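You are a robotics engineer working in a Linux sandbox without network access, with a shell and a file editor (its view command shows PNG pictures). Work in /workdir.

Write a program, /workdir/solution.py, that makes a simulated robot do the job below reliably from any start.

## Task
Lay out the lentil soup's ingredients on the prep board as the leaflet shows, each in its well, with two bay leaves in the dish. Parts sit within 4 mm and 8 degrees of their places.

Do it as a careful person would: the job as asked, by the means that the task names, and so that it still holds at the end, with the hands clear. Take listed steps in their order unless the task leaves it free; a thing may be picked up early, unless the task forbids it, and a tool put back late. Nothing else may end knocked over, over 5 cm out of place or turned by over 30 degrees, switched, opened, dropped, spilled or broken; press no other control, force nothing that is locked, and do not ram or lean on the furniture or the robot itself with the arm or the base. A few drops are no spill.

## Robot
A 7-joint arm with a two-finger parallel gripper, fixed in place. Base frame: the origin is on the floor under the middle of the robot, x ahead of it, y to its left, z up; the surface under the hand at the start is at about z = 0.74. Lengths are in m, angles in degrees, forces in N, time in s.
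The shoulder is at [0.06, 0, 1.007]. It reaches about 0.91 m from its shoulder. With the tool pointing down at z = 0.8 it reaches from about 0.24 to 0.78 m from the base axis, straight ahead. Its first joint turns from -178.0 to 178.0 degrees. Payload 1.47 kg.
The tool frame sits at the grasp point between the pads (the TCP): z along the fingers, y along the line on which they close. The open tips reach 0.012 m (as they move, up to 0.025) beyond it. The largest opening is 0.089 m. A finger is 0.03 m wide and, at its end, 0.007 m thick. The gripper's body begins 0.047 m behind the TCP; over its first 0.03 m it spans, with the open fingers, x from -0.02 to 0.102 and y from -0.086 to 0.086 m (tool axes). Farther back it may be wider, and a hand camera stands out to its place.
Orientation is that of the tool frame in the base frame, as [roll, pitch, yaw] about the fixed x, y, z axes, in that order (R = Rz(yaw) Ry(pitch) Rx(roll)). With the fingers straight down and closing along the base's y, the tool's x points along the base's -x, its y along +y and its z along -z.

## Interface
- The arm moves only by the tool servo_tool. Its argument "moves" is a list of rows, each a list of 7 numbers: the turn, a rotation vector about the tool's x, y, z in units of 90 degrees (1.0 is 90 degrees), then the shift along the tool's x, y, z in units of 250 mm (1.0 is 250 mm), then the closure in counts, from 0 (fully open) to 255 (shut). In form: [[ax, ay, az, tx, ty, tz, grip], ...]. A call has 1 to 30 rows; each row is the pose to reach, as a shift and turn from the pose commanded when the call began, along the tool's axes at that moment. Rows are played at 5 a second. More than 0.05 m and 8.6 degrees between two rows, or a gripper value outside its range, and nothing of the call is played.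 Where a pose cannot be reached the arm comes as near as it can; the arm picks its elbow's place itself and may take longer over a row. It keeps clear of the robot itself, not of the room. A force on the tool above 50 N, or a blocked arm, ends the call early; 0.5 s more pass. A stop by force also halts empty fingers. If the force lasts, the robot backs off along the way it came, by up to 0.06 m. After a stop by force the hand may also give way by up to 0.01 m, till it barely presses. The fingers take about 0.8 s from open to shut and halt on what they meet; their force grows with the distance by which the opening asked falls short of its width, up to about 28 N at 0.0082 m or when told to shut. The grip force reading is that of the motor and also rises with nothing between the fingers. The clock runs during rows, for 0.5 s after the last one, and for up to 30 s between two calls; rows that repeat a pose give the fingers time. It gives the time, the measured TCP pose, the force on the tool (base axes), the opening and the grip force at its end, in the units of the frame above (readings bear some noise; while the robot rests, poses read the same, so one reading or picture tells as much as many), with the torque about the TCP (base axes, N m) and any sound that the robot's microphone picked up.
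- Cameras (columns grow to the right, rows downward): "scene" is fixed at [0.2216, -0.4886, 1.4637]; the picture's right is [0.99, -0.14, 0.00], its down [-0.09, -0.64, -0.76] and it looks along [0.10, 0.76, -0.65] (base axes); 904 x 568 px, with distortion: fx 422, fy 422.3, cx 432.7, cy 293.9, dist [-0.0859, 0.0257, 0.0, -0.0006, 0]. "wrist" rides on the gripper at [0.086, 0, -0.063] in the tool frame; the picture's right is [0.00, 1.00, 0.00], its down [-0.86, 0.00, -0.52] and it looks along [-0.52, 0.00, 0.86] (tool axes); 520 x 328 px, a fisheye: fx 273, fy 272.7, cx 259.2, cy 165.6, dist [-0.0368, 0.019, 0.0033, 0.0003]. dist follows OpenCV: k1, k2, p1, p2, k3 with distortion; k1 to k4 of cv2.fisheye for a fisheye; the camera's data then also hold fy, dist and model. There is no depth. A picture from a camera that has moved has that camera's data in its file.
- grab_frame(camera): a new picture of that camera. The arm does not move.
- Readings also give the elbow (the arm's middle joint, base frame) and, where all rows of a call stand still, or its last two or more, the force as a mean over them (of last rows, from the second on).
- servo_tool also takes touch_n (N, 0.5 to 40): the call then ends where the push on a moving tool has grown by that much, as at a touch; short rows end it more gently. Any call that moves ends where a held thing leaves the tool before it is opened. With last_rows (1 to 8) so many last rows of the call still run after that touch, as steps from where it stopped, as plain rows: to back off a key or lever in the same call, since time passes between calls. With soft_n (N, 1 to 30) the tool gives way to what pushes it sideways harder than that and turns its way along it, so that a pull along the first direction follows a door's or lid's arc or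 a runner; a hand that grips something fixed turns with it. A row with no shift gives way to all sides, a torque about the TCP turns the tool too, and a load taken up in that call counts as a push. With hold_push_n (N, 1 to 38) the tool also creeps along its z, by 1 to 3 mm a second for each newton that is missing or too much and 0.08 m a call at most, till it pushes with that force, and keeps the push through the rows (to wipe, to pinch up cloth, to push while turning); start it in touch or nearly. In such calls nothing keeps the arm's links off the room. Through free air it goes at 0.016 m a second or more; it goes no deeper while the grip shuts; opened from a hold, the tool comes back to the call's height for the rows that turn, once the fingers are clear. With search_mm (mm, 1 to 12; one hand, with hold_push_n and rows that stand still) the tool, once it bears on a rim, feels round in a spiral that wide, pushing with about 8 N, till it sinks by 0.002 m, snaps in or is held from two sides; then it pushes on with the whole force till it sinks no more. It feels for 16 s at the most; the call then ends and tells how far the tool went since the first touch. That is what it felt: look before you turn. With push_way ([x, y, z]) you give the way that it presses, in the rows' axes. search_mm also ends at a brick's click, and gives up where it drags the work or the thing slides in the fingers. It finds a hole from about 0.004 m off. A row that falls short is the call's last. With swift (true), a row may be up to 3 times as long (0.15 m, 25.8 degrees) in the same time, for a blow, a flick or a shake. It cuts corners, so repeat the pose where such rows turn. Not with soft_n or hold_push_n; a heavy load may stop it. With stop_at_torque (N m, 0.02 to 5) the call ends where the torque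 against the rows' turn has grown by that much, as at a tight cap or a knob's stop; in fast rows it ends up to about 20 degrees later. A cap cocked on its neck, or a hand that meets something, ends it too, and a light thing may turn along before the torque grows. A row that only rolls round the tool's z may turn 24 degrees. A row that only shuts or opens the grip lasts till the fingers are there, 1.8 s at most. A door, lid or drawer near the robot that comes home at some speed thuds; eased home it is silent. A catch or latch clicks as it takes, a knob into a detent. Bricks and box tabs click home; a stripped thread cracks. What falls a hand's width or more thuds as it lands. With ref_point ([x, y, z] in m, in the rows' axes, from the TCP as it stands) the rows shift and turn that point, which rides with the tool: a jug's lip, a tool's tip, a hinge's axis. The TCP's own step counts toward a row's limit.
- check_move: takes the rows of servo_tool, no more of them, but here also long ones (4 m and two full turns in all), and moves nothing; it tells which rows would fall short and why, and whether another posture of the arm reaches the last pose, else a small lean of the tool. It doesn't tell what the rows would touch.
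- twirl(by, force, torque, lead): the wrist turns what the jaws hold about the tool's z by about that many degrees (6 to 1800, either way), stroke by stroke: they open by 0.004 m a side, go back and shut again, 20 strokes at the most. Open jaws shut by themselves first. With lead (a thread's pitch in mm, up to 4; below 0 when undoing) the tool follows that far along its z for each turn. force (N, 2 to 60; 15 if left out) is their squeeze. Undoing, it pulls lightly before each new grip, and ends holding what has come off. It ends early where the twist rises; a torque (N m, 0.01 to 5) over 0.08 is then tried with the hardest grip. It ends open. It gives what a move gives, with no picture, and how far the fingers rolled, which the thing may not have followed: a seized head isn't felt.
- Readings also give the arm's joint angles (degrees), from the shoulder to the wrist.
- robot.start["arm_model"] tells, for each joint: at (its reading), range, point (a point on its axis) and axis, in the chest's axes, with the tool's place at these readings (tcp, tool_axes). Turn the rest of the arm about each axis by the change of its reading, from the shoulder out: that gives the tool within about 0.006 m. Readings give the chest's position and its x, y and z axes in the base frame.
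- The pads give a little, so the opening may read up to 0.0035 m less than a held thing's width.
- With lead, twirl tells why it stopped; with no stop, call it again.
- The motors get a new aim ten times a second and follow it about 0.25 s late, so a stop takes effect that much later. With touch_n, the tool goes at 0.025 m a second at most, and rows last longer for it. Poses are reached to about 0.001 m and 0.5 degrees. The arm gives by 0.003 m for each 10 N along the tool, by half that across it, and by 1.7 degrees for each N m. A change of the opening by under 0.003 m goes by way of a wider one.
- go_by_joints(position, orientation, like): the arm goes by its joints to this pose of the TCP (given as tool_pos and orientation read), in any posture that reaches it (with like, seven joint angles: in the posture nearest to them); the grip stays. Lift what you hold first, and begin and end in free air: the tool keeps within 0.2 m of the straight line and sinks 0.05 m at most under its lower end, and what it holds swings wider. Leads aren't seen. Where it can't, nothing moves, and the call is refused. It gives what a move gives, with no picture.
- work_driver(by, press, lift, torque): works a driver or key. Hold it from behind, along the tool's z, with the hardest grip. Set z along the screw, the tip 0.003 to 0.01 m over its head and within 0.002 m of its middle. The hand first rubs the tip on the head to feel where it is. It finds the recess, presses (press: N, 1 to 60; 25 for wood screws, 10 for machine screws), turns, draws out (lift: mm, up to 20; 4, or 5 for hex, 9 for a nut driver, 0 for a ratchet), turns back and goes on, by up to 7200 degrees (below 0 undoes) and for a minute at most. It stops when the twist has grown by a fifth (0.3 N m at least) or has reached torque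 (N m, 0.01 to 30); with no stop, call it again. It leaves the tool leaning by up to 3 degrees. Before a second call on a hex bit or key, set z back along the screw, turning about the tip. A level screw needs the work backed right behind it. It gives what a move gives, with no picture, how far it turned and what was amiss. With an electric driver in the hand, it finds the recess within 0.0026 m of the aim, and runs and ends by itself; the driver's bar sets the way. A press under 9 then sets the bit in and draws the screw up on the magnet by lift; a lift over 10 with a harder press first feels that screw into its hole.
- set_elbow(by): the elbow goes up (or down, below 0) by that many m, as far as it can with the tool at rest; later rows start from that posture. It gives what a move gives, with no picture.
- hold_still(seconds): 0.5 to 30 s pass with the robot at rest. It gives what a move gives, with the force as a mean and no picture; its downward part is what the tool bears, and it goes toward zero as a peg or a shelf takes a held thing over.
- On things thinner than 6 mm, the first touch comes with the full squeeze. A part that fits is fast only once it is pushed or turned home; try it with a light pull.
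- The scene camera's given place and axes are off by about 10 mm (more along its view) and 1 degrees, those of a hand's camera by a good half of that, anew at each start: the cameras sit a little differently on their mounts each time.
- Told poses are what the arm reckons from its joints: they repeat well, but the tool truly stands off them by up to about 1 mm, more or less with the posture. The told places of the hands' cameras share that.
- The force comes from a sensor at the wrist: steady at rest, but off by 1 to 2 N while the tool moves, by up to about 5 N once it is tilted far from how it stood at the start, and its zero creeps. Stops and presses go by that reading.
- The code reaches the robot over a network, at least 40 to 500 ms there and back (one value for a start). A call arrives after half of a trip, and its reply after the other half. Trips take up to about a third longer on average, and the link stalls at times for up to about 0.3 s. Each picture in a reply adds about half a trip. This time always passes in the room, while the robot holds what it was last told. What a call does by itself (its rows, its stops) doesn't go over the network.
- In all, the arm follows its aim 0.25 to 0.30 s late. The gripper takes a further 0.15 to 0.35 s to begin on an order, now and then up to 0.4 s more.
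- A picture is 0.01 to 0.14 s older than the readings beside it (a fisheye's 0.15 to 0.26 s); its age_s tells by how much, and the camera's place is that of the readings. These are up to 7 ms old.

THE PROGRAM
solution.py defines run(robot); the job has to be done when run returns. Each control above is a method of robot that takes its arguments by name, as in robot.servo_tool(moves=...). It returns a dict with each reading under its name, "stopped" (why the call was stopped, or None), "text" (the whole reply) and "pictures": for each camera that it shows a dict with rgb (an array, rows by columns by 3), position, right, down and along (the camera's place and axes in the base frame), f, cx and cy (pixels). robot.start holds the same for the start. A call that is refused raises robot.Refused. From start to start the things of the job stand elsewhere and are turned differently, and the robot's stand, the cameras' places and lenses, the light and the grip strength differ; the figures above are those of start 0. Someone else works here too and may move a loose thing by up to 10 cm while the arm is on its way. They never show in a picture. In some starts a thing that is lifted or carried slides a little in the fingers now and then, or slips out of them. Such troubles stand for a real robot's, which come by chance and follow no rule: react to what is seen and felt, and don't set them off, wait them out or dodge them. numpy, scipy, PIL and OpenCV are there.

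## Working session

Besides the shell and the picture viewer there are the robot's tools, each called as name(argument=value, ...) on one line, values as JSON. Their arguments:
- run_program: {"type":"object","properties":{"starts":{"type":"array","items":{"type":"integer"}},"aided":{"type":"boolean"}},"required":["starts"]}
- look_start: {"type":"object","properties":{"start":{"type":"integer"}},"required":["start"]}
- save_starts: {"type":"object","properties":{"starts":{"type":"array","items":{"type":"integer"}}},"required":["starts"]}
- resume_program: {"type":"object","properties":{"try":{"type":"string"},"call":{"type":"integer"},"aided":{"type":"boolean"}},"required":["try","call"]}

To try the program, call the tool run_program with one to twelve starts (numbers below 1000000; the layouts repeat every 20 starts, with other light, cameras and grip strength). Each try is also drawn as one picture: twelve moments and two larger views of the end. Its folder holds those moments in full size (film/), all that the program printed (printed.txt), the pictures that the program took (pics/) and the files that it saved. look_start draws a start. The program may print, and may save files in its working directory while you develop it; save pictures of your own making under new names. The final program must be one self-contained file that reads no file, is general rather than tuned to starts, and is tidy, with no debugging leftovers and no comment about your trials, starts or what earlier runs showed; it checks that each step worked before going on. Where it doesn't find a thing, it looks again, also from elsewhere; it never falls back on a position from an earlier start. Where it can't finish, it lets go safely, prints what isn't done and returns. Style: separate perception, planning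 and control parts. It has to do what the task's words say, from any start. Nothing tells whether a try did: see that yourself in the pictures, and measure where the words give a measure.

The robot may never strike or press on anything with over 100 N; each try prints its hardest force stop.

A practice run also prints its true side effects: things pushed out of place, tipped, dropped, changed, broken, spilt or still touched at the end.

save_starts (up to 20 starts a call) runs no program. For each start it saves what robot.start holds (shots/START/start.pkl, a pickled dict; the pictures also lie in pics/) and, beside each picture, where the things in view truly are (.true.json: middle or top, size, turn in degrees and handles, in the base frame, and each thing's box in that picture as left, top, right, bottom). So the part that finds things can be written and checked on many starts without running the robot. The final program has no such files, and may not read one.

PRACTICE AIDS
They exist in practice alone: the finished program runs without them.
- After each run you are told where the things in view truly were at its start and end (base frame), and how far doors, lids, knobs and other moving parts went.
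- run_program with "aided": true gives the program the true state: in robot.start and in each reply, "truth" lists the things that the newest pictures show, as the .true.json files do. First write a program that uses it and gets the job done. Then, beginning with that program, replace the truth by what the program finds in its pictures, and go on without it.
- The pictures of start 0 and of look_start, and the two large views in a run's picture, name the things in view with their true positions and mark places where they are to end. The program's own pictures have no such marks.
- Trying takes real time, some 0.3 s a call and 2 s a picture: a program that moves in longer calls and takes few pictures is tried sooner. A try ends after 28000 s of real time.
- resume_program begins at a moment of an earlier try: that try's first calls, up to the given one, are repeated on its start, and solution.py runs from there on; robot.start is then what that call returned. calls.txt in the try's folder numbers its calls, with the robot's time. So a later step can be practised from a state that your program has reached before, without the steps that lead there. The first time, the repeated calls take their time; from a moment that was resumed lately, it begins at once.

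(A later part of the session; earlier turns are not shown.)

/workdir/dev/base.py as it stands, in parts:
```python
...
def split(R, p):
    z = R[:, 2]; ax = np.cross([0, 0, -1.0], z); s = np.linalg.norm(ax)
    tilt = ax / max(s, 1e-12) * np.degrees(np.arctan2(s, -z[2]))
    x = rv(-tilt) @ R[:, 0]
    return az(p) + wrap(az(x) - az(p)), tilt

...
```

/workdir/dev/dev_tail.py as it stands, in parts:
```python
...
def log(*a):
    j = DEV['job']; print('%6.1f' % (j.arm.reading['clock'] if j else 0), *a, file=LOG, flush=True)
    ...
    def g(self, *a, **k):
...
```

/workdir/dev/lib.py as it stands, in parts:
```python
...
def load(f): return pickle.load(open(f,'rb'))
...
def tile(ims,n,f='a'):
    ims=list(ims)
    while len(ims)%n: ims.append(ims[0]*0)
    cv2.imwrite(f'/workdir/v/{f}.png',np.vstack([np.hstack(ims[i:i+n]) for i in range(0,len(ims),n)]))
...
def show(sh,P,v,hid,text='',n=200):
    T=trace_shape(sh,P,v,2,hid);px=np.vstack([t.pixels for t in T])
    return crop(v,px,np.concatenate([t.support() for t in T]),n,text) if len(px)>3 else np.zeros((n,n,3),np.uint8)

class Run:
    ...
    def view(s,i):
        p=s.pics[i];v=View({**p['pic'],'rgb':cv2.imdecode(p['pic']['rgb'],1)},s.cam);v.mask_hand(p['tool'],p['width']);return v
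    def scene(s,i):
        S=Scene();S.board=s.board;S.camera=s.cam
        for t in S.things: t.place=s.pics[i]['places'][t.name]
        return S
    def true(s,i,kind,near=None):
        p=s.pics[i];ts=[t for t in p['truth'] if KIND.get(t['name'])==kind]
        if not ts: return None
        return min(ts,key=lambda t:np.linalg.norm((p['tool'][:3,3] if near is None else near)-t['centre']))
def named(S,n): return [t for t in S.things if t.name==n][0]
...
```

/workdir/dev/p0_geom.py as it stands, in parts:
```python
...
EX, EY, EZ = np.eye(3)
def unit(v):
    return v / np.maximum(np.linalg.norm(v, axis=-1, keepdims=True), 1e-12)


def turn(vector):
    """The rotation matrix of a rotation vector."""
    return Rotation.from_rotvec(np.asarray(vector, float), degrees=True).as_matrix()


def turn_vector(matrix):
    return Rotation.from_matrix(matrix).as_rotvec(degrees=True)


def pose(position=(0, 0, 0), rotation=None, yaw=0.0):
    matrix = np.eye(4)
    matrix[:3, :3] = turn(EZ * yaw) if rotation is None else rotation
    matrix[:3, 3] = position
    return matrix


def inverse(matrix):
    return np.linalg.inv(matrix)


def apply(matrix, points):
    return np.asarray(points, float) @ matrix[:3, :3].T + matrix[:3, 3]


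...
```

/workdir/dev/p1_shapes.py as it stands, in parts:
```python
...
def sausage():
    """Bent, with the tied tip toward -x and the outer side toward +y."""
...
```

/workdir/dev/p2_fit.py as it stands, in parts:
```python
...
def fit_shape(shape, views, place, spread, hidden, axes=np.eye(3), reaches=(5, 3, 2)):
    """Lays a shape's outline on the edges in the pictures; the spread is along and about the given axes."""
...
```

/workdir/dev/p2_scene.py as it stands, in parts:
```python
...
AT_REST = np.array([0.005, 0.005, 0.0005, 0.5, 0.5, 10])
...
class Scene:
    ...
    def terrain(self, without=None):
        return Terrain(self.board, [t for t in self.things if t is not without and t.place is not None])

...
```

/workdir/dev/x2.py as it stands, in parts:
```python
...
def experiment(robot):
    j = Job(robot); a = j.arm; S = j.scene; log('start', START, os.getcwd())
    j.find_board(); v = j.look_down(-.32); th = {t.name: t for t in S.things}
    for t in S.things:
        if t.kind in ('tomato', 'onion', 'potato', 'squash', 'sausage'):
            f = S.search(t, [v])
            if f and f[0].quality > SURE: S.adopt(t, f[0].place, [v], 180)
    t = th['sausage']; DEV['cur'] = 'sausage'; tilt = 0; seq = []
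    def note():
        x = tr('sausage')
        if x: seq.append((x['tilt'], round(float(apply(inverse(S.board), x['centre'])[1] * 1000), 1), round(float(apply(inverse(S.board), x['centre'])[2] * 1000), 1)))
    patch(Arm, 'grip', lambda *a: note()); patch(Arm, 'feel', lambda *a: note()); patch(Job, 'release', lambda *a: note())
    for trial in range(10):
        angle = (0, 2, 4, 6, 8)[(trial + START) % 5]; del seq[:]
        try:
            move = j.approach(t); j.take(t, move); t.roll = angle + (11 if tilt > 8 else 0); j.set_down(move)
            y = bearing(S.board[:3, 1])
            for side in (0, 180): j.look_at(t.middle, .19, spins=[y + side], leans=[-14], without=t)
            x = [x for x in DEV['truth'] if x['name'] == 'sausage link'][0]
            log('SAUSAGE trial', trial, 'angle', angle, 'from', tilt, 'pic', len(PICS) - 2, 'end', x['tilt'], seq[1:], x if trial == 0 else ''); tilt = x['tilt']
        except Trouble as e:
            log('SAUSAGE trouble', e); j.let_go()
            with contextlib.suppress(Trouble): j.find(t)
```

run_program(starts=[0,1,2,3,4,5,6,7,8,9], aided=true)

```text
start 0: the program ran to its end; ended at 503 s after 266 calls; force stops 0; side effects: none; picture: runs/014_start0/film.png
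truly, at the start (base frame, m): prep board middle [0.528, 0.222, 0.762], turned -45.0 degrees; sausage link middle [0.199, 0.452, 0.766], turned 41.0 degrees; squash quarter middle [0.415, 0.491, 0.772], turned -37.0 degrees; baby potato middle [0.219, 0.374, 0.772], turned 25.0 degrees; baby potato middle [0.293, 0.334, 0.772], turned 60.0 degrees; pearl onion middle [0.323, 0.568, 0.778], turned -25.0 degrees; salad tomato middle [0.323, 0.434, 0.774], turned -45.0 degrees; lentil jar middle [0.786, 0.119, 0.795], turned -45.0 degrees; oregano tin middle [0.829, -0.036, 0.771], turned -45.0 degrees; cumin tin middle [0.712, 0.059, 0.771], turned -45.0 degrees; coriander tin middle [0.853, 0.059, 0.771], turned -45.0 degrees; herb dish middle [0.643, -0.034, 0.766], turned -45.0 degrees; fresh bay leaf middle [0.708, -0.121, 0.787], turned -50.0 degrees; fresh bay leaf middle [0.736, -0.15, 0.787], turned -50.0 degrees; slate board middle [0.528, 0.222, 0.759], turned -45.0 degrees
truly, at the end (base frame, m): prep board middle [0.528, 0.222, 0.762], turned -45.0 degrees; sausage link middle [0.4, 0.235, 0.774], turned -45.0 degrees; squash quarter middle [0.415, 0.491, 0.772], turned -37.0 degrees; baby potato middle [0.219, 0.374, 0.772], turned 25.0 degrees; baby potato middle [0.293, 0.334, 0.772], turned 60.0 degrees; pearl onion middle [0.323, 0.568, 0.778], turned -25.0 degrees; salad tomato middle [0.323, 0.434, 0.774], turned -45.0 degrees; lentil jar middle [0.786, 0.119, 0.795], turned -45.0 degrees; oregano tin middle [0.829, -0.036, 0.771], turned -45.0 degrees; cumin tin middle [0.712, 0.059, 0.771], turned -45.0 degrees; coriander tin middle [0.853, 0.059, 0.771], turned -45.0 degrees; herb dish middle [0.643, -0.034, 0.766], turned -45.0 degrees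; fresh bay leaf middle [0.708, -0.121, 0.787], turned -52.0 degrees; fresh bay leaf middle [0.736, -0.15, 0.787], turned -51.0 degrees; slate board middle [0.528, 0.222, 0.759], turned -45.0 degrees; recipe leaflet middle [0.76, 0.435, 0.873], turned -45.0 degrees

start 1: the program ran to its end; ended at 538 s after 267 calls; force stops 0; side effects: none; picture: runs/014_start1/film.png
truly, at the start (base frame, m): prep board middle [0.528, 0.222, 0.762], turned -45.0 degrees; sausage link middle [0.199, 0.452, 0.766], turned 41.0 degrees; squash quarter middle [0.415, 0.491, 0.772], turned -37.0 degrees; baby potato middle [0.219, 0.374, 0.772], turned 25.0 degrees; baby potato middle [0.293, 0.334, 0.772], turned 60.0 degrees; pearl onion middle [0.323, 0.568, 0.778], turned -25.0 degrees; salad tomato middle [0.323, 0.434, 0.774], turned -45.0 degrees; lentil jar middle [0.786, 0.119, 0.795], turned -45.0 degrees; oregano tin middle [0.829, -0.036, 0.771], turned -45.0 degrees; cumin tin middle [0.712, 0.059, 0.771], turned -45.0 degrees; coriander tin middle [0.853, 0.059, 0.771], turned -45.0 degrees; herb dish middle [0.643, -0.034, 0.766], turned -45.0 degrees; fresh bay leaf middle [0.708, -0.121, 0.787], turned -50.0 degrees; fresh bay leaf middle [0.736, -0.15, 0.787], turned -50.0 degrees
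truly, at the end (base frame, m): prep board middle [0.528, 0.222, 0.762], turned -45.0 degrees; sausage link middle [0.401, 0.235, 0.774], turned -45.0 degrees; squash quarter middle [0.415, 0.491, 0.772], turned -37.0 degrees; baby potato middle [0.219, 0.374, 0.772], turned 25.0 degrees; baby potato middle [0.293, 0.334, 0.772], turned 60.0 degrees; pearl onion middle [0.323, 0.568, 0.778], turned -25.0 degrees; salad tomato middle [0.323, 0.434, 0.774], turned -45.0 degrees; lentil jar middle [0.786, 0.119, 0.795], turned -45.0 degrees; oregano tin middle [0.829, -0.036, 0.771], turned -45.0 degrees; cumin tin middle [0.712, 0.059, 0.771], turned -45.0 degrees; coriander tin middle [0.853, 0.059, 0.771], turned -45.0 degrees; herb dish middle [0.643, -0.034, 0.766], turned -45.0 degrees; fresh bay leaf middle [0.708, -0.121, 0.787], turned -52.0 degrees; fresh bay leaf middle [0.736, -0.15, 0.787], turned -51.0 degrees; slate board middle [0.528, 0.222, 0.759], turned -45.0 degrees; recipe leaflet middle [0.72, 0.458, 0.873], turned -44.0 degrees

start 2: the program ran to its end; ended at 478 s after 264 calls; force stops 0; side effects: none; picture: runs/014_start2/film.png
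truly, at the start (base frame, m): prep board middle [0.539, 0.221, 0.762], turned -44.0 degrees; sausage link middle [0.207, 0.446, 0.766], turned 42.0 degrees; squash quarter middle [0.422, 0.488, 0.772], turned -36.0 degrees; baby potato middle [0.227, 0.368, 0.772], turned 26.0 degrees; baby potato middle [0.302, 0.329, 0.772], turned 61.0 degrees; pearl onion middle [0.329, 0.564, 0.778], turned -24.0 degrees; salad tomato middle [0.331, 0.43, 0.774], turned -44.0 degrees; lentil jar middle [0.799, 0.122, 0.795], turned -44.0 degrees; oregano tin middle [0.843, -0.033, 0.771], turned -44.0 degrees; cumin tin middle [0.725, 0.061, 0.771], turned -44.0 degrees; coriander tin middle [0.867, 0.063, 0.771], turned -44.0 degrees; herb dish middle [0.657, -0.034, 0.766], turned -44.0 degrees; fresh bay leaf middle [0.724, -0.12, 0.787], turned -49.0 degrees; fresh bay leaf middle [0.752, -0.148, 0.787], turned -49.0 degrees
truly, at the end (base frame, m): prep board middle [0.539, 0.221, 0.762], turned -44.0 degrees; sausage link middle [0.412, 0.232, 0.774], turned -44.0 degrees; squash quarter middle [0.422, 0.488, 0.772], turned -36.0 degrees; baby potato middle [0.227, 0.368, 0.772], turned 26.0 degrees; baby potato middle [0.302, 0.329, 0.772], turned 61.0 degrees; pearl onion middle [0.329, 0.564, 0.778], turned -24.0 degrees; salad tomato middle [0.331, 0.43, 0.774], turned -44.0 degrees; lentil jar middle [0.799, 0.122, 0.795], turned -44.0 degrees; oregano tin middle [0.843, -0.033, 0.771], turned -44.0 degrees; cumin tin middle [0.725, 0.061, 0.771], turned -44.0 degrees; coriander tin middle [0.867, 0.063, 0.771], turned -44.0 degrees; herb dish middle [0.657, -0.034, 0.766], turned -44.0 degrees; fresh bay leaf middle [0.724, -0.12, 0.787], turned -51.0 degrees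; fresh bay leaf middle [0.752, -0.148, 0.787], turned -50.0 degrees; slate board middle [0.539, 0.221, 0.759], turned -44.0 degrees; recipe leaflet middle [0.757, 0.436, 0.873], turned -45.0 degrees

start 3: the program ran to its end; ended at 440 s after 267 calls; force stops 0; side effects: none; picture: runs/014_start3/film.png
truly, at the start (base frame, m): prep board middle [0.528, 0.222, 0.762], turned -45.0 degrees; sausage link middle [0.199, 0.452, 0.766], turned 41.0 degrees; squash quarter middle [0.415, 0.491, 0.772], turned -37.0 degrees; baby potato middle [0.219, 0.374, 0.772], turned 25.0 degrees; baby potato middle [0.293, 0.334, 0.772], turned 60.0 degrees; pearl onion middle [0.323, 0.568, 0.778], turned -25.0 degrees; salad tomato middle [0.323, 0.434, 0.774], turned -45.0 degrees; lentil jar middle [0.786, 0.119, 0.795], turned -45.0 degrees; oregano tin middle [0.829, -0.036, 0.771], turned -45.0 degrees; cumin tin middle [0.712, 0.059, 0.771], turned -45.0 degrees; coriander tin middle [0.853, 0.059, 0.771], turned -45.0 degrees; herb dish middle [0.643, -0.034, 0.766], turned -45.0 degrees; fresh bay leaf middle [0.708, -0.121, 0.787], turned -50.0 degrees; fresh bay leaf middle [0.736, -0.15, 0.787], turned -50.0 degrees
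truly, at the end (base frame, m): prep board middle [0.528, 0.222, 0.762], turned -45.0 degrees; sausage link middle [0.401, 0.235, 0.774], turned -45.0 degrees; squash quarter middle [0.415, 0.491, 0.772], turned -37.0 degrees; baby potato middle [0.219, 0.374, 0.772], turned 25.0 degrees; baby potato middle [0.293, 0.334, 0.772], turned 60.0 degrees; pearl onion middle [0.323, 0.568, 0.778], turned -25.0 degrees; salad tomato middle [0.323, 0.434, 0.774], turned -45.0 degrees; lentil jar middle [0.786, 0.119, 0.795], turned -45.0 degrees; oregano tin middle [0.829, -0.036, 0.771], turned -45.0 degrees; cumin tin middle [0.712, 0.059, 0.771], turned -45.0 degrees; coriander tin middle [0.853, 0.059, 0.771], turned -45.0 degrees; herb dish middle [0.643, -0.034, 0.766], turned -45.0 degrees; fresh bay leaf middle [0.708, -0.121, 0.787], turned -51.0 degrees; fresh bay leaf middle [0.736, -0.15, 0.787], turned -51.0 degrees; slate board middle [0.528, 0.222, 0.759], turned -45.0 degrees; recipe leaflet middle [0.706, 0.481, 0.873], turned -44.0 degrees

start 4: the program ran to its end; ended at 478 s after 248 calls; force stops 0; side effects: none; picture: runs/014_start4/film.png
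truly, at the start (base frame, m): prep board middle [0.528, 0.222, 0.762], turned -45.0 degrees; sausage link middle [0.199, 0.452, 0.766], turned 41.0 degrees; squash quarter middle [0.415, 0.491, 0.772], turned -37.0 degrees; baby potato middle [0.218, 0.374, 0.772], turned 25.0 degrees; baby potato middle [0.293, 0.334, 0.772], turned 60.0 degrees; pearl onion middle [0.323, 0.568, 0.778], turned -25.0 degrees; salad tomato middle [0.323, 0.434, 0.774], turned -45.0 degrees; lentil jar middle [0.786, 0.119, 0.795], turned -45.0 degrees; oregano tin middle [0.829, -0.036, 0.771], turned -45.0 degrees; cumin tin middle [0.712, 0.059, 0.771], turned -45.0 degrees; coriander tin middle [0.853, 0.059, 0.771], turned -45.0 degrees; herb dish middle [0.643, -0.034, 0.766], turned -45.0 degrees; fresh bay leaf middle [0.708, -0.121, 0.787], turned -50.0 degrees; fresh bay leaf middle [0.736, -0.149, 0.787], turned -50.0 degrees; slate board middle [0.528, 0.222, 0.759], turned -45.0 degrees; recipe leaflet middle [0.753, 0.425, 0.873], turned -46.0 degrees
truly, at the end (base frame, m): prep board middle [0.528, 0.222, 0.762], turned -45.0 degrees; sausage link middle [0.4, 0.235, 0.774], turned -45.0 degrees; squash quarter middle [0.415, 0.491, 0.772], turned -37.0 degrees; baby potato middle [0.218, 0.374, 0.772], turned 25.0 degrees; baby potato middle [0.293, 0.334, 0.772], turned 60.0 degrees; pearl onion middle [0.323, 0.568, 0.778], turned -25.0 degrees; salad tomato middle [0.323, 0.434, 0.774], turned -45.0 degrees; lentil jar middle [0.786, 0.119, 0.795], turned -45.0 degrees; oregano tin middle [0.829, -0.036, 0.771], turned -45.0 degrees; cumin tin middle [0.712, 0.059, 0.771], turned -45.0 degrees; coriander tin middle [0.853, 0.059, 0.771], turned -45.0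 degrees; herb dish middle [0.643, -0.034, 0.766], turned -45.0 degrees; fresh bay leaf middle [0.708, -0.121, 0.787], turned -51.0 degrees; fresh bay leaf middle [0.736, -0.149, 0.787], turned -51.0 degrees; slate board middle [0.528, 0.222, 0.759], turned -45.0 degrees; recipe leaflet middle [0.753, 0.425, 0.873], turned -46.0 degrees

start 5: the program ran to its end; ended at 494 s after 263 calls; force stops 0; side effects: none; picture: runs/014_start5/film.png
truly, at the start (base frame, m): prep board middle [0.532, 0.224, 0.762], turned -45.0 degrees; sausage link middle [0.204, 0.455, 0.766], turned 41.0 degrees; squash quarter middle [0.42, 0.493, 0.772], turned -37.0 degrees; baby potato middle [0.223, 0.377, 0.772], turned 25.0 degrees; baby potato middle [0.298, 0.337, 0.772], turned 60.0 degrees; pearl onion middle [0.328, 0.571, 0.778], turned -25.0 degrees; salad tomato middle [0.328, 0.437, 0.774], turned -45.0 degrees; lentil jar middle [0.79, 0.121, 0.795], turned -45.0 degrees; oregano tin middle [0.833, -0.034, 0.771], turned -45.0 degrees; cumin tin middle [0.716, 0.061, 0.771], turned -45.0 degrees; coriander tin middle [0.857, 0.061, 0.771], turned -45.0 degrees; herb dish middle [0.647, -0.032, 0.766], turned -45.0 degrees; fresh bay leaf middle [0.712, -0.119, 0.787], turned -50.0 degrees; fresh bay leaf middle [0.74, -0.147, 0.787], turned -50.0 degrees; slate board middle [0.532, 0.224, 0.759], turned -45.0 degrees
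truly, at the end (base frame, m): prep board middle [0.532, 0.224, 0.762], turned -45.0 degrees; sausage link middle [0.405, 0.238, 0.774], turned -45.0 degrees; squash quarter middle [0.42, 0.493, 0.772], turned -37.0 degrees; baby potato middle [0.223, 0.377, 0.772], turned 25.0 degrees; baby potato middle [0.298, 0.337, 0.772], turned 60.0 degrees; pearl onion middle [0.328, 0.571, 0.778], turned -25.0 degrees; salad tomato middle [0.328, 0.437, 0.774], turned -45.0 degrees; lentil jar middle [0.79, 0.121, 0.795], turned -45.0 degrees; oregano tin middle [0.833, -0.034, 0.771], turned -45.0 degrees; cumin tin middle [0.716, 0.061, 0.771], turned -45.0 degrees; coriander tin middle [0.857, 0.061, 0.771], turned -45.0 degrees; herb dish middle [0.647, -0.032, 0.766], turned -45.0 degrees; fresh bay leaf middle [0.712, -0.119, 0.787], turned -52.0 degrees; fresh bay leaf middle [0.74, -0.148, 0.787], turned -51.0 degrees; slate board middle [0.532, 0.224, 0.759], turned -45.0 degrees; recipe leaflet middle [0.754, 0.437, 0.873], turned -43.0 degrees

start 6: the program ran to its end; ended at 456 s after 266 calls; force stops 0; side effects: none; picture: runs/014_start6/film.png
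truly, at the start (base frame, m): prep board middle [0.528, 0.222, 0.762], turned -45.0 degrees; sausage link middle [0.199, 0.452, 0.766], turned 41.0 degrees; squash quarter middle [0.415, 0.491, 0.772], turned -37.0 degrees; baby potato middle [0.219, 0.374, 0.772], turned 25.0 degrees; baby potato middle [0.293, 0.334, 0.772], turned 60.0 degrees; pearl onion middle [0.323, 0.568, 0.778], turned -25.0 degrees; salad tomato middle [0.323, 0.434, 0.774], turned -45.0 degrees; lentil jar middle [0.786, 0.119, 0.795], turned -45.0 degrees; oregano tin middle [0.829, -0.036, 0.771], turned -45.0 degrees; cumin tin middle [0.712, 0.059, 0.771], turned -45.0 degrees; coriander tin middle [0.853, 0.059, 0.771], turned -45.0 degrees; herb dish middle [0.643, -0.034, 0.766], turned -45.0 degrees; fresh bay leaf middle [0.708, -0.121, 0.787], turned -50.0 degrees; fresh bay leaf middle [0.736, -0.15, 0.787], turned -50.0 degrees; slate board middle [0.528, 0.222, 0.759], turned -45.0 degrees; paprika tin middle [0.772, 0.013, 0.771], turned -45.0 degrees
truly, at the end (base frame, m): prep board middle [0.528, 0.222, 0.762], turned -45.0 degrees; sausage link middle [0.401, 0.235, 0.774], turned -45.0 degrees; squash quarter middle [0.415, 0.491, 0.772], turned -37.0 degrees; baby potato middle [0.219, 0.374, 0.772], turned 25.0 degrees; baby potato middle [0.293, 0.334, 0.772], turned 60.0 degrees; pearl onion middle [0.323, 0.568, 0.778], turned -25.0 degrees; salad tomato middle [0.323, 0.434, 0.774], turned -45.0 degrees; lentil jar middle [0.786, 0.119, 0.795], turned -45.0 degrees; oregano tin middle [0.829, -0.036, 0.771], turned -45.0 degrees; cumin tin middle [0.712, 0.059, 0.771], turned -45.0 degrees; coriander tin middle [0.853, 0.059, 0.771], turned -45.0 degrees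; herb dish middle [0.643, -0.034, 0.766], turned -45.0 degrees; fresh bay leaf middle [0.708, -0.121, 0.787], turned -51.0 degrees; fresh bay leaf middle [0.736, -0.15, 0.787], turned -51.0 degrees; slate board middle [0.528, 0.222, 0.759], turned -45.0 degrees; recipe leaflet middle [0.789, 0.393, 0.873], turned -46.0 degrees

start 7: the program ran to its end; ended at 467 s after 271 calls; force stops 0; side effects: none; picture: runs/014_start7/film.png
truly, at the start (base frame, m): prep board middle [0.536, 0.229, 0.762], turned -45.0 degrees; sausage link middle [0.206, 0.456, 0.766], turned 41.0 degrees; squash quarter middle [0.421, 0.496, 0.772], turned -37.0 degrees; baby potato middle [0.226, 0.378, 0.772], turned 25.0 degrees; baby potato middle [0.3, 0.339, 0.772], turned 60.0 degrees; pearl onion middle [0.328, 0.573, 0.778], turned -25.0 degrees; salad tomato middle [0.33, 0.439, 0.774], turned -45.0 degrees; lentil jar middle [0.795, 0.128, 0.795], turned -45.0 degrees; oregano tin middle [0.839, -0.027, 0.771], turned -45.0 degrees; cumin tin middle [0.722, 0.067, 0.771], turned -45.0 degrees; coriander tin middle [0.863, 0.069, 0.771], turned -45.0 degrees; herb dish middle [0.653, -0.026, 0.766], turned -45.0 degrees; fresh bay leaf middle [0.719, -0.113, 0.787], turned -50.0 degrees; fresh bay leaf middle [0.748, -0.141, 0.787], turned -49.0 degrees; slate board middle [0.536, 0.229, 0.759], turned -45.0 degrees
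truly, at the end (base frame, m): prep board middle [0.536, 0.229, 0.762], turned -45.0 degrees; sausage link middle [0.409, 0.24, 0.774], turned -45.0 degrees; squash quarter middle [0.421, 0.496, 0.772], turned -37.0 degrees; baby potato middle [0.226, 0.378, 0.772], turned 25.0 degrees; baby potato middle [0.3, 0.339, 0.772], turned 60.0 degrees; pearl onion middle [0.328, 0.573, 0.778], turned -25.0 degrees; salad tomato middle [0.33, 0.439, 0.774], turned -45.0 degrees; lentil jar middle [0.795, 0.128, 0.795], turned -45.0 degrees; oregano tin middle [0.839, -0.027, 0.771], turned -45.0 degrees; cumin tin middle [0.722, 0.067, 0.771], turned -45.0 degrees; coriander tin middle [0.863, 0.069, 0.771], turned -45.0 degrees; herb dish middle [0.653, -0.026, 0.766], turned -45.0 degrees; fresh bay leaf middle [0.719, -0.113, 0.787], turned -51.0 degrees; fresh bay leaf middle [0.748, -0.141, 0.787], turned -50.0 degrees; slate board middle [0.536, 0.229, 0.759], turned -45.0 degrees; recipe leaflet middle [0.746, 0.441, 0.873], turned -44.0 degrees

start 8: the program ran to its end; ended at 459 s after 260 calls; force stops 0; side effects: none; picture: runs/014_start8/film.png
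truly, at the start (base frame, m): prep board middle [0.528, 0.222, 0.762], turned -45.0 degrees; sausage link middle [0.199, 0.452, 0.766], turned 41.0 degrees; squash quarter middle [0.415, 0.491, 0.772], turned -37.0 degrees; baby potato middle [0.219, 0.374, 0.772], turned 25.0 degrees; baby potato middle [0.293, 0.334, 0.772], turned 60.0 degrees; pearl onion middle [0.323, 0.568, 0.778], turned -25.0 degrees; salad tomato middle [0.323, 0.434, 0.774], turned -45.0 degrees; lentil jar middle [0.786, 0.119, 0.795], turned -45.0 degrees; oregano tin middle [0.829, -0.036, 0.771], turned -45.0 degrees; cumin tin middle [0.712, 0.059, 0.771], turned -45.0 degrees; coriander tin middle [0.853, 0.059, 0.771], turned -45.0 degrees; herb dish middle [0.643, -0.034, 0.766], turned -45.0 degrees; fresh bay leaf middle [0.708, -0.121, 0.787], turned -50.0 degrees; fresh bay leaf middle [0.736, -0.15, 0.787], turned -50.0 degrees
truly, at the end (base frame, m): prep board middle [0.528, 0.222, 0.762], turned -45.0 degrees; sausage link middle [0.4, 0.235, 0.774], turned -45.0 degrees; squash quarter middle [0.415, 0.491, 0.772], turned -37.0 degrees; baby potato middle [0.219, 0.374, 0.772], turned 25.0 degrees; baby potato middle [0.293, 0.334, 0.772], turned 60.0 degrees; pearl onion middle [0.323, 0.568, 0.778], turned -25.0 degrees; salad tomato middle [0.323, 0.434, 0.774], turned -45.0 degrees; lentil jar middle [0.786, 0.119, 0.795], turned -45.0 degrees; oregano tin middle [0.829, -0.036, 0.771], turned -45.0 degrees; cumin tin middle [0.712, 0.059, 0.771], turned -45.0 degrees; coriander tin middle [0.853, 0.059, 0.771], turned -45.0 degrees; herb dish middle [0.643, -0.034, 0.766], turned -45.0 degrees; fresh bay leaf middle [0.708, -0.121, 0.787], turned -51.0 degrees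; fresh bay leaf middle [0.736, -0.15, 0.787], turned -51.0 degrees; slate board middle [0.528, 0.222, 0.759], turned -45.0 degrees; recipe leaflet middle [0.759, 0.409, 0.873], turned -46.0 degrees

start 9: the program ran to its end; ended at 536 s after 271 calls; force stops 0; side effects: none; picture: runs/014_start9/film.png
truly, at the start (base frame, m): prep board middle [0.528, 0.222, 0.762], turned -45.0 degrees; sausage link middle [0.199, 0.452, 0.766], turned 41.0 degrees; squash quarter middle [0.415, 0.491, 0.772], turned -37.0 degrees; baby potato middle [0.219, 0.374, 0.772], turned 25.0 degrees; baby potato middle [0.293, 0.334, 0.772], turned 60.0 degrees; pearl onion middle [0.323, 0.568, 0.778], turned -25.0 degrees; salad tomato middle [0.323, 0.434, 0.774], turned -45.0 degrees; lentil jar middle [0.786, 0.119, 0.795], turned -45.0 degrees; oregano tin middle [0.829, -0.036, 0.771], turned -45.0 degrees; cumin tin middle [0.712, 0.059, 0.771], turned -45.0 degrees; coriander tin middle [0.853, 0.059, 0.771], turned -45.0 degrees; herb dish middle [0.643, -0.034, 0.766], turned -45.0 degrees; fresh bay leaf middle [0.708, -0.121, 0.787], turned -50.0 degrees; fresh bay leaf middle [0.736, -0.15, 0.787], turned -50.0 degrees; slate board middle [0.528, 0.222, 0.759], turned -45.0 degrees
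truly, at the end (base frame, m): prep board middle [0.528, 0.222, 0.762], turned -45.0 degrees; sausage link middle [0.4, 0.234, 0.774], turned -46.0 degrees; squash quarter middle [0.415, 0.491, 0.772], turned -37.0 degrees; baby potato middle [0.219, 0.374, 0.772], turned 25.0 degrees; baby potato middle [0.293, 0.334, 0.772], turned 60.0 degrees; pearl onion middle [0.323, 0.568, 0.778], turned -25.0 degrees; salad tomato middle [0.323, 0.434, 0.774], turned -45.0 degrees; lentil jar middle [0.786, 0.119, 0.795], turned -45.0 degrees; oregano tin middle [0.829, -0.036, 0.771], turned -45.0 degrees; cumin tin middle [0.712, 0.059, 0.771], turned -45.0 degrees; coriander tin middle [0.853, 0.059, 0.771], turned -45.0 degrees; herb dish middle [0.643, -0.034, 0.766], turned -45.0 degrees; fresh bay leaf middle [0.708, -0.121, 0.787], turned -52.0 degrees; fresh bay leaf middle [0.736, -0.15, 0.787], turned -51.0 degrees; slate board middle [0.528, 0.222, 0.759], turned -45.0 degrees; recipe leaflet middle [0.732, 0.451, 0.873], turned -43.0 degrees
```

```bash
cd /workdir/runs; grep -h "SAUSAGE trial 0" 014_start0/log.txt | cut -c1-900; grep "SAUSAGE" 014_start*/log.txt | sed 's/{.*//; s/014_start//; s/\/log.txt://; s/SAUSAGE trial//' | awk '{$2=""; print}' | sort -k4,4n -k6,6n -s| cut -c1-170
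```

```text
0  SAUSAGE trouble there is no place to look from
0  SAUSAGE trouble there is no place to look from
0  SAUSAGE trouble there is no place to look from
0  SAUSAGE trouble there is no place to look from
0  SAUSAGE trouble there is no place to look from
0  SAUSAGE trouble there is no place to look from
0  SAUSAGE trouble there is no place to look from
0  SAUSAGE trouble there is no place to look from
0  SAUSAGE trouble there is no place to look from
0  SAUSAGE trouble there is no place to look from
1  SAUSAGE trouble there is no place to look from
1  SAUSAGE trouble there is no place to look from
1  SAUSAGE trouble there is no place to look from
1  SAUSAGE trouble there is no place to look from
1  SAUSAGE trouble there is no place to look from
1  SAUSAGE trouble there is no place to look from
1  SAUSAGE trouble there is no place to look from
1  SAUSAGE trouble there is no place to look from
1  SAUSAGE trouble there is no place to look from
1  SAUSAGE trouble there is no place to look from
2  SAUSAGE trouble there is no place to look from
2  SAUSAGE trouble there is no place to look from
2  SAUSAGE trouble there is no place to look from
2  SAUSAGE trouble there is no place to look from
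2  SAUSAGE trouble there is no place to look from
2  SAUSAGE trouble there is no place to look from
2  SAUSAGE trouble there is no place to look from
2  SAUSAGE trouble there is no place to look from
2  SAUSAGE trouble there is no place to look from
2  SAUSAGE trouble there is no place to look from
3  SAUSAGE trouble there is no place to look from
3  SAUSAGE trouble there is no place to look from
3  SAUSAGE trouble there is no place to look from
3  SAUSAGE trouble there is no place to look from
3  SAUSAGE trouble there is no place to look from
3  SAUSAGE trouble there is no place to look from
3  SAUSAGE trouble there is no place to look from
3  SAUSAGE trouble there is no place to look from
3  SAUSAGE trouble there is no place to look from
3  SAUSAGE trouble there is no place to look from
4  SAUSAGE trouble there is no place to look from
4  SAUSAGE trouble there is no place to look from
4  SAUSAGE trouble there is no place to look from
4  SAUSAGE trouble there is no place to look from
4  SAUSAGE trouble there is no place to look from
4  SAUSAGE trouble there is no place to look from
4  SAUSAGE trouble there is no place to look from
4  SAUSAGE trouble there is no place to look from
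4  SAUSAGE trouble there is no place to look from
4  SAUSAGE trouble there is no way to hold it
5  SAUSAGE trouble there is no place to look from
5  SAUSAGE trouble there is no place to look from
5  SAUSAGE trouble there is no place to look from
5  SAUSAGE trouble there is no place to look from
5  SAUSAGE trouble there is no place to look from
5  SAUSAGE trouble there is no place to look from
5  SAUSAGE trouble there is no place to look from
5  SAUSAGE trouble there is no place to look from
5  SAUSAGE trouble there is no place to look from
5  SAUSAGE trouble there is no place to look from
6  SAUSAGE trouble there is no place to look from
6  SAUSAGE trouble there is no place to look from
6  SAUSAGE trouble there is no place to look from
6  SAUSAGE trouble there is no place to look from
6  SAUSAGE trouble there is no place to look from
6  SAUSAGE trouble there is no place to look from
6  SAUSAGE trouble there is no place to look from
6  SAUSAGE trouble there is no place to look from
6  SAUSAGE trouble there is no place to look from
6  SAUSAGE trouble there is no place to look from
7  SAUSAGE trouble there is no place to look from
7  SAUSAGE trouble there is no place to look from
7  SAUSAGE trouble there is no place to look from
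7  SAUSAGE trouble there is no place to look from
7  SAUSAGE trouble there is no place to look from
7  SAUSAGE trouble there is no place to look from
7  SAUSAGE trouble there is no place to look from
7  SAUSAGE trouble there is no place to look from
7  SAUSAGE trouble there is no place to look from
7  SAUSAGE trouble there is no place to look from
8  SAUSAGE trouble there is no place to look from
8  SAUSAGE trouble there is no place to look from
8  SAUSAGE trouble there is no place to look from
8  SAUSAGE trouble there is no place to look from
8  SAUSAGE trouble there is no place to look from
8  SAUSAGE trouble there is no place to look from
8  SAUSAGE trouble there is no place to look from
8  SAUSAGE trouble there is no place to look from
8  SAUSAGE trouble there is no place to look from
8  SAUSAGE trouble there is no place to look from
9  SAUSAGE trouble there is no place to look from
9  SAUSAGE trouble there is no place to look from
9  SAUSAGE trouble there is no place to look from
9  SAUSAGE trouble there is no place to look from
9  SAUSAGE trouble there is no place to look from
9  SAUSAGE trouble there is no place to look from
9  SAUSAGE trouble there is no place to look from
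9  SAUSAGE trouble there is no place to look from
9  SAUSAGE trouble there is no place to look from
9  SAUSAGE trouble there is no place to look from
```

```bash
cd /workdir/dev && cat > s14.py <<'E'
import re,collections
res=collections.defaultdict(list)
for s in range(10):
    L=open(f'/workdir/runs/014_start{s}/log.txt').read().split('SAUSAGE trouble')
    out=[]
    for k in range(len(L)-1):
        b=re.findall(r'follow #\d+ sausage.*TRUE\((\S+) (\S+) (\S+) y(\S+) t(\d+)',L[k]);h=re.findall(r'inhand.*TRUE\((\S+) (\S+) (\S+) y(\S+) t(\d+)',L[k]);a=re.findall(r'examine #\d+ sausage.*TRUE\((\S+) (\S+) (\S+) y(\S+) t(\d+)',L[k+1]);f=re.findall(r'feel short (\S+)',L[k])
        ang=(0,2,4,6,8)[(k+s)%5]
        if b and a and h:
            out.append('%s>[%d:h%s f%s]>%s(%s)'%(b[-1][4],ang,h[-1][4],f[-1],a[0][4],a[0][1]));res[(int(b[-1][4])>8,ang)].append(int(a[0][4]))
    print(s,' '.join(out))
for k in sorted(res): print(k,sorted(res[k]))
E
python3 s14.py
```

```text
0 0>[0:h1 f1.0]>0(-81.8) 0>[2:h1 f1.4]>11(-80.4) 11>[4:h11 f1.0]>11(-81.8) 11>[6:h10 f1.3]>11(-80.4) 11>[8:h11 f1.2]>11(-80.4) 11>[0:h10 f1.8]>11(-81.1) 11>[2:h10 f2.0]>11(-81.1) 11>[4:h9 f1.8]>11(-80.4) 11>[6:h10 f1.8]>11(-81.1) 11>[8:h11 f1.2]>11(-81.1)
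1 0>[2:h1 f0.9]>11(-81.5) 11>[4:h10 f1.0]>11(-80.8) 11>[6:h10 f1.4]>11(-80.1) 11>[8:h9 f1.3]>0(-82.2) 0>[0:h0 f0.8]>0(-80.8) 0>[2:h1 f1.2]>11(-82.2) 11>[4:h11 f1.0]>11(-82.2) 11>[6:h10 f1.3]>11(-80.8) 11>[8:h11 f1.4]>0(-82.2) 0>[0:h1 f0.9]>11(-80.8)
2 0>[4:h1 f1.1]>11(-79.6) 11>[6:h11 f1.6]>11(-80.3) 11>[8:h10 f1.5]>0(-81.0) 0>[0:h0 f0.9]>0(-80.3) 0>[2:h1 f1.4]>11(-78.2) 11>[4:h9 f1.6]>11(-80.3) 11>[6:h10 f1.2]>11(-79.6) 11>[8:h9 f1.4]>0(-81.0) 0>[0:h2 f1.1]>11(-78.2) 11>[2:h10 f1.3]>11(-79.6)
3 0>[6:h1 f1.3]>11(-81.3) 11>[8:h11 f2.1]>11(-80.6) 11>[0:h10 f1.8]>11(-81.3) 11>[2:h10 f1.6]>11(-81.3) 11>[4:h10 f1.8]>11(-81.3) 11>[6:h11 f2.1]>11(-82.0) 11>[8:h10 f1.5]>11(-81.3) 11>[0:h10 f1.7]>11(-82.7) 11>[2:h11 f2.1]>11(-82.0) 11>[4:h10 f2.1]>11(-81.3)
4 0>[8:h1 f1.2]>0(-80.1) 0>[0:h2 f1.6]>7(-78.0) 7>[2:h7 f1.0]>11(-80.1) 11>[4:h11 f0.7]>11(-79.4) 11>[6:h10 f0.6]>11(-79.4) 11>[8:h10 f0.4]>11(-79.4) 11>[0:h11 f0.8]>11(-80.1) 11>[2:h11 f0.7]>11(-80.1) 11>[4:h11 f0.6]>11(-80.1)
5 0>[0:h0 f1.2]>0(-82.1) 0>[2:h0 f1.1]>11(-80.7) 11>[4:h11 f1.2]>11(-81.4) 11>[6:h10 f1.2]>11(-81.4) 11>[8:h11 f1.1]>11(-81.4) 11>[0:h10 f1.5]>11(-81.4) 11>[2:h10 f1.5]>11(-80.7) 11>[4:h11 f1.3]>11(-81.4) 11>[6:h11 f1.3]>11(-80.7) 11>[8:h11 f0.8]>11(-80.7)
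6 0>[2:h2 f1.1]>11(-80.1) 11>[4:h10 f1.4]>11(-80.1) 11>[6:h10 f1.7]>11(-80.1) 11>[8:h11 f1.7]>11(-81.5) 11>[0:h10 f1.3]>11(-80.1) 11>[2:h11 f1.3]>11(-80.1) 11>[4:h10 f1.5]>11(-81.5) 11>[6:h10 f2.1]>11(-80.1) 11>[8:h9 f0.5]>11(-80.1) 11>[0:h11 f1.2]>11(-80.1)
7 0>[4:h0 f1.3]>11(-81.5) 11>[6:h10 f1.2]>11(-82.2) 11>[8:h11 f1.7]>11(-81.5) 11>[0:h10 f1.5]>11(-82.2) 11>[2:h9 f2.4]>11(-81.5) 11>[4:h10 f1.1]>11(-82.2) 11>[6:h10 f1.3]>11(-81.5) 11>[8:h11 f1.2]>11(-82.2) 11>[0:h10 f2.7]>11(-80.8) 11>[2:h10 f1.3]>11(-82.2)
8 0>[6:h3 f0.9]>11(-81.0) 11>[8:h11 f1.7]>11(-79.6) 11>[0:h11 f2.0]>11(-79.6) 11>[2:h11 f1.4]>11(-80.3) 11>[4:h10 f1.3]>11(-79.6) 11>[6:h11 f1.0]>11(-80.3) 11>[8:h11 f1.5]>11(-78.2) 11>[0:h11 f0.8]>11(-80.3) 11>[2:h11 f0.5]>11(-79.6) 11>[4:h10 f0.9]>11(-80.3)
9 0>[8:h1 f1.9]>7(-79.0) 7>[0:h6 f0.4]>11(-80.4) 11>[2:h10 f1.9]>11(-80.4) 11>[4:h10 f0.6]>11(-79.7) 11>[6:h10 f1.7]>11(-80.4) 11>[8:h10 f1.7]>0(-81.8) 0>[0:h1 f1.0]>10(-79.0) 10>[2:h7 f1.7]>11(-79.7) 11>[4:h10 f3.3]>0(-80.4) 0>[6:h1 f1.2]>0(-81.8)
(False, 0) [0, 0, 0, 0, 7, 10, 11, 11, 11]
(False, 2) [11, 11, 11, 11, 11, 11, 11]
(False, 4) [11, 11]
(False, 6) [0, 11, 11]
(False, 8) [0, 7]
(True, 0) [11, 11, 11, 11, 11, 11, 11, 11, 11, 11, 11]
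(True, 2) [11, 11, 11, 11, 11, 11, 11, 11, 11, 11, 11, 11, 11]
(True, 4) [0, 11, 11, 11, 11, 11, 11, 11, 11, 11, 11, 11, 11, 11, 11, 11, 11, 11]
(True, 6) [11, 11, 11, 11, 11, 11, 11, 11, 11, 11, 11, 11, 11, 11, 11, 11]
(True, 8) [0, 0, 0, 0, 0, 11, 11, 11, 11, 11, 11, 11, 11, 11, 11, 11, 11, 11]
```

```bash
cd /workdir/runs && grep -h "SAUSAGE" 012_start*/log.txt | cut -c8-170 | sort -s -k3,3 | head -60; python3 - <<'E'
import json
for t in json.load(open('/workdir/shots/0/pics/000_scene.true.json')) if True else []:
    if 'saus' in str(t): print(t)
E
ls /workdir/shots/0 /workdir/shots/0/pics
```

```text
SAUSAGE variant 0 [(1, -81.7), (11, -78.9), (11, -78.9)]
SAUSAGE variant 0 [(0, -82.4), (0, -82.4), (0, -82.4)]
SAUSAGE variant 0 [(0, -82.1), (0, -82.1), (0, -82.1)]
SAUSAGE variant 0 [(2, -82.1), (11, -79.3), (11, -79.3)]
SAUSAGE variant 0 [(0, -81.6), (0, -81.6), (0, -81.6)]
SAUSAGE variant 0 [(1, -81.9), (0, -81.9), (0, -81.9)]
SAUSAGE variant 0 [(1, -81.1), (0, -80.4), (0, -80.4)]
SAUSAGE variant 0 [(1, -80.5), (0, -80.5), (0, -80.5)]
SAUSAGE variant 1 [(0, -81.7), (1, -81.7), (10, -78.9), (10, -78.9)]
SAUSAGE variant 1 [(0, -82.1), (0, -82.1), (0, -82.1), (0, -82.1)]
SAUSAGE variant 1 [(0, -82.1), (0, -82.1), (0, -82.1), (0, -82.1)]
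SAUSAGE variant 1 [(1, -81.6), (1, -81.6), (9, -78.8), (9, -78.8)]
SAUSAGE variant 1 [(0, -81.6), (0, -81.6), (0, -81.6), (0, -81.6)]
SAUSAGE variant 1 [(1, -81.1), (1, -81.1), (4, -79.7), (4, -79.7)]
SAUSAGE variant 1 [(1, -81.9), (1, -81.9), (9, -79.0), (9, -79.0)]
SAUSAGE variant 1 [(1, -81.9), (1, -81.9), (9, -79.1), (9, -79.1)]
SAUSAGE variant 1 [(1, -82.0), (0, -82.0), (10, -79.1), (10, -79.1)]
SAUSAGE variant 1 [(0, -81.2), (1, -81.2), (7, -78.4), (7, -78.4)]
SAUSAGE variant 2 [(0, -82.4), (0, -82.4), (0, -82.4), (0, -82.4)]
SAUSAGE variant 2 [(1, -82.1), (0, -82.1), (0, -82.1), (0, -82.1)]
SAUSAGE variant 2 [(0, -82.1), (0, -82.1), (0, -82.1), (0, -82.1)]
SAUSAGE variant 2 [(0, -81.6), (0, -81.6), (0, -81.6), (0, -81.6)]
SAUSAGE variant 2 [(0, -80.9), (0, -80.9), (0, -80.9), (0, -80.9)]
SAUSAGE variant 2 [(3, -81.1), (10, -79.7), (11, -79.7), (11, -79.7)]
SAUSAGE variant 3 [(1, -81.7), (0, -81.7), (1, -81.7), (0, -81.7), (0, -81.7)]
SAUSAGE variant 3 [(0, -82.4), (0, -82.4), (1, -83.1), (11, -79.6), (11, -79.6)]
SAUSAGE variant 3 [(0, -81.4), (0, -81.4), (0, -82.8), (0, -82.8), (0, -82.8)]
SAUSAGE variant 3 [(1, -82.1), (1, -82.1), (1, -82.1), (0, -82.1), (0, -82.1)]
SAUSAGE variant 3 [(0, -80.9), (0, -80.9), (1, -82.3), (0, -82.3), (0, -82.3)]
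SAUSAGE variant 3 [(5, -81.6), (11, -81.6), (11, -81.6), (11, -81.6), (11, -81.6)]
SAUSAGE variant 3 [(1, -81.9), (0, -81.9), (0, -82.6), (0, -81.9), (0, -81.9)]
SAUSAGE variant 3 [(2, -82.6), (11, -81.1), (9, -82.6), (11, -81.9), (11, -81.9)]
SAUSAGE variant 3 [(5, -81.2), (10, -81.2), (9, -82.7), (11, -81.2), (11, -81.2)]
SAUSAGE variant 3 [(0, -82.0), (0, -82.0), (0, -82.0), (0, -82.0), (0, -82.0)]
SAUSAGE variant fix [(1, -79.6), (0, -79.6), (0, -79.6)]
SAUSAGE variant fix [(1, -80.3), (0, -78.9), (0, -78.9)]
SAUSAGE variant fix [(1, -79.6), (0, -79.6), (0, -80.3)]
SAUSAGE variant fix [(0, -80.0), (0, -80.0), (0, -80.0)]
SAUSAGE variant fix [(2, -80.2), (3, -79.5), (5, -78.8)]
SAUSAGE variant fix [(1, -79.5), (0, -80.9), (0, -80.9)]
SAUSAGE variant fix [(0, -79.7), (0, -79.7), (0, -79.7)]
SAUSAGE variant fix [(2, -79.7), (2, -79.7), (2, -79.7)]
SAUSAGE variant fix [(2, -80.6), (4, -79.1), (5, -79.1)]
SAUSAGE variant fix [(0, -80.5), (0, -80.5), (0, -80.5)]
SAUSAGE variant fix [(1, -79.8), (0, -79.1), (0, -79.1)]
/workdir/shots/0:
pics
start.pkl

/workdir/shots/0/pics:
000_scene.json
000_scene.png
000_scene.true.json
000_wrist.json
000_wrist.png
000_wrist.true.json
```

```bash
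cd /workdir/dev && cat > s14b.py <<'E'
import re,collections
for s in range(10):
    L=open(f'/workdir/runs/014_start{s}/log.txt').read().split('SAUSAGE trouble')
    out=[]
    for k in range(len(L)-1):
        b=re.findall(r'follow #\d+ sausage.*TRUE\((\S+) (\S+) (\S+) y(\S+) t(\d+)',L[k]);g=re.findall(r'grip (2[0-5]\.\d) -> (\S+) (\S+) N',L[k])
        if b and g: out.append('t%s:%s/%s'%(b[-1][4],g[0][1],g[0][2]))
    print(s,' '.join(out))
E
python3 s14b.py
```

```text
0 t0:27.3/5.8 t0:27.5/4.3 t11:27.3/5.6 t11:27.3/3.9 t11:27.3/5.5 t11:27.3/3.7 t11:27.3/5.4 t11:27.3/5.2 t11:27.3/3.9 t11:27.3/5.6
1 t0:27.2/6.2 t11:27.2/4.9 t11:27.2/4.6 t11:27.2/4.6 t0:27.2/5.7 t0:27.5/5.0 t11:27.2/4.5 t11:27.2/4.2 t11:27.2/4.8 t0:27.2/4.9
2 t0:27.2/5.4 t11:27.2/3.7 t11:27.2/4.5 t0:27.2/5.3 t0:27.2/5.2 t11:27.2/4.7 t11:27.2/4.8 t11:27.2/4.7 t0:27.6/4.8 t11:27.2/4.8
3 t0:27.4/5.4 t11:27.4/4.9 t11:27.4/5.2 t11:27.4/4.1 t11:27.4/5.1 t11:27.4/4.3 t11:27.4/5.0 t11:27.4/5.4 t11:27.4/3.8 t11:27.4/4.3
4 t0:27.2/6.6 t0:27.2/6.6 t7:27.2/4.1 t11:26.9/3.2 t11:26.9/5.1 t11:27.2/3.9 t11:27.2/3.9 t11:26.9/3.2 t11:26.9/3.5
5 t0:27.7/4.8 t0:27.4/4.8 t11:27.4/3.4 t11:27.4/4.3 t11:27.4/4.8 t11:27.4/3.5 t11:27.4/4.4 t11:27.4/4.9 t11:27.4/4.3 t11:27.4/5.5
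6 t0:27.4/4.9 t11:26.6/4.4 t11:27.4/5.3 t11:26.6/5.7 t11:26.6/5.0 t11:27.4/7.1 t11:27.4/4.5 t11:26.6/4.3 t11:27.4/5.9 t11:26.6/7.7
7 t0:27.2/7.9 t11:26.8/6.4 t11:27.2/5.2 t11:27.2/5.3 t11:27.2/5.1 t11:27.2/5.1 t11:27.2/5.4 t11:26.8/6.7 t11:27.2/6.0 t11:27.2/5.4
8 t0:27.2/5.8 t11:27.2/3.6 t11:27.2/3.5 t11:27.2/3.9 t11:27.2/5.1 t11:27.2/5.3 t11:27.2/5.1 t11:26.9/6.3 t11:26.9/3.9 t11:27.2/4.4
9 t0:27.2/4.9 t7:27.2/3.7 t11:27.2/3.5 t11:26.8/4.2 t11:27.2/5.3 t11:27.2/4.6 t0:27.6/4.6 t10:27.2/3.2 t11:27.2/3.8 t0:27.6/4.9
```

```bash
cd /workdir/dev && cat > t15.py <<'E'
from lib import *
for s in map(int,sys.argv[1:]):
    r=Run(f'014_start{s}');out=[]
    idx=[i for i,p in enumerate(r.pics) if p['tag']=='find']
    for i in idx[::2]:
        S=r.scene(i);t=named(S,'sausage');vs=[r.view(i),r.view(i+1)];hid=S.terrain(t).hidden;T=r.true(i,'sausage')
        P=fit_shape(t.shape,vs,S.board@t.goal,AT_REST,hid).place
        P=P@pose(rotation=turn(EX*-5))
        for k in range(3): P=fit_shape(t.shape,vs,P,(.003,.003,.001,20,.5,3),hid,axes=S.board[:3,:3],reaches=(2,2)).place
        Q=inverse(S.board)@P;out.append('t%d:%.0f'%(T['tilt'],turn_vector(Q[:3,:3])[0]))
    print(s,' '.join(out),[np.round(unit(apply(inverse(S.board),v.eye)-t.goal[:3,3]),2) for v in vs])
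E
python3 t15.py 0 1 2 4 5 9
```

```text
0 t0:-1 t11:-16 t11:-6 t11:-17 t11:-16 t11:-8 t11:-7 t11:-7 t11:-11 t11:-6 [array([-0.01,  0.53,  0.85]), array([ 0.51, -0.12,  0.85])]
1 t11:-12 t11:-9 t11:-22 t0:-5 t0:-5 t11:-8 t11:-10 t11:-22 t0:-7 t11:-25 [array([-0.01,  0.5 ,  0.87]), array([ 0.48, -0.12,  0.87])]
2 t11:-13 t11:-8 t0:-5 t0:-1 t11:-2 t11:-5 t11:-14 t0:-2 t11:-4 t11:-6 [array([0.01, 0.52, 0.85]), array([ 0.5 , -0.14,  0.85])]
4 t0:-6 t7:-8 t11:-11 t11:-7 t11:-9 t11:-22 t11:-9 t11:-9 t11:-11 t11:-9 [array([ 0.5 , -0.12,  0.86]), array([-0.01,  0.52,  0.85])]
5 t0:-5 t11:-16 t11:-5 t11:-7 t11:-5 t11:-4 t11:-15 t11:-5 t11:-17 t11:-18 [array([-0.02,  0.54,  0.84]), array([0.55, 0.02, 0.84])]
9 t7:-4 t11:-5 t11:-3 t11:-16 t11:-16 t0:-5 t10:-9 t11:-17 t0:-5 t0:-6 [array([-0.04,  0.54,  0.84]), array([0.54, 0.04, 0.84])]
```

```bash
cd /workdir/dev && cat > t15.py <<'E'
from lib import *
ims=[]
for s in map(int,sys.argv[1:]):
    r=Run(f'014_start{s}');out=[]
    idx=[i for i,p in enumerate(r.pics) if p['tag']=='find']
    for i in idx[::2]:
        S=r.scene(i);t=named(S,'sausage');vs=[r.view(i-1),r.view(i),r.view(i+1)];hid=S.terrain(t).hidden;T=r.true(i,'sausage')
        P=fit_shape(t.shape,vs[1:],S.board@t.goal,AT_REST,hid).place
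        P=P@pose(rotation=turn(EX*-5))
        for k in range(3): P=fit_shape(t.shape,vs[::2],P,(.003,.003,.003,20,.5,3),hid,axes=S.board[:3,:3],reaches=(2,2)).place
        Q=inverse(S.board)@P;out.append('t%d:%.0f'%(T['tilt'],turn_vector(Q[:3,:3])[0]))
        if len(ims)<12 and i<30: ims+=[show(t.shape,P,v,hid,out[-1],400) for v in vs[::2]]
    print(s,' '.join(out),[np.round(apply(inverse(S.board),v.eye)-t.goal[:3,3],2) for v in vs])
tile(ims,4)
E
python3 t15.py 0 1 2 4 5 9
```

```text
0 t0:-3 t11:-16 t11:-5 t11:-17 t11:-17 t11:-16 t11:-9 t11:-12 t11:-14 t11:-14 [array([-0.01,  0.1 ,  0.17]), array([-0.  ,  0.09,  0.15]), array([ 0.09, -0.02,  0.15])]
1 t11:-9 t11:-9 t11:-30 t0:-5 t0:-3 t11:-10 t11:-9 t11:-21 t0:-5 t11:-22 [array([-0.01,  0.09,  0.17]), array([-0.  ,  0.08,  0.15]), array([ 0.08, -0.02,  0.15])]
2 t11:-16 t11:-17 t0:-3 t0:-4 t11:-4 t11:-4 t11:-15 t0:-4 t11:-2 t11:-6 [array([-0.01,  0.1 ,  0.16]), array([0.  , 0.09, 0.15]), array([ 0.09, -0.02,  0.14])]
4 t0:-1 t7:-16 t11:-9 t11:-12 t11:-22 t11:-22 t11:-10 t11:-9 t11:-10 t11:-10 [array([ 0.08, -0.02,  0.14]), array([ 0.08, -0.02,  0.14]), array([-0.  ,  0.09,  0.14])]
5 t0:-5 t11:-14 t11:-6 t11:-5 t11:-25 t11:-14 t11:-14 t11:-17 t11:-15 t11:-16 [array([-0.01,  0.11,  0.17]), array([-0.  ,  0.1 ,  0.15]), array([0.1 , 0.  , 0.15])]
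9 t7:-5 t11:-5 t11:-7 t11:-11 t11:-17 t0:-5 t10:-8 t11:-17 t0:-5 t0:-7 [array([-0.02,  0.1 ,  0.15]), array([-0.01,  0.09,  0.14]), array([0.09, 0.01, 0.14])]
```

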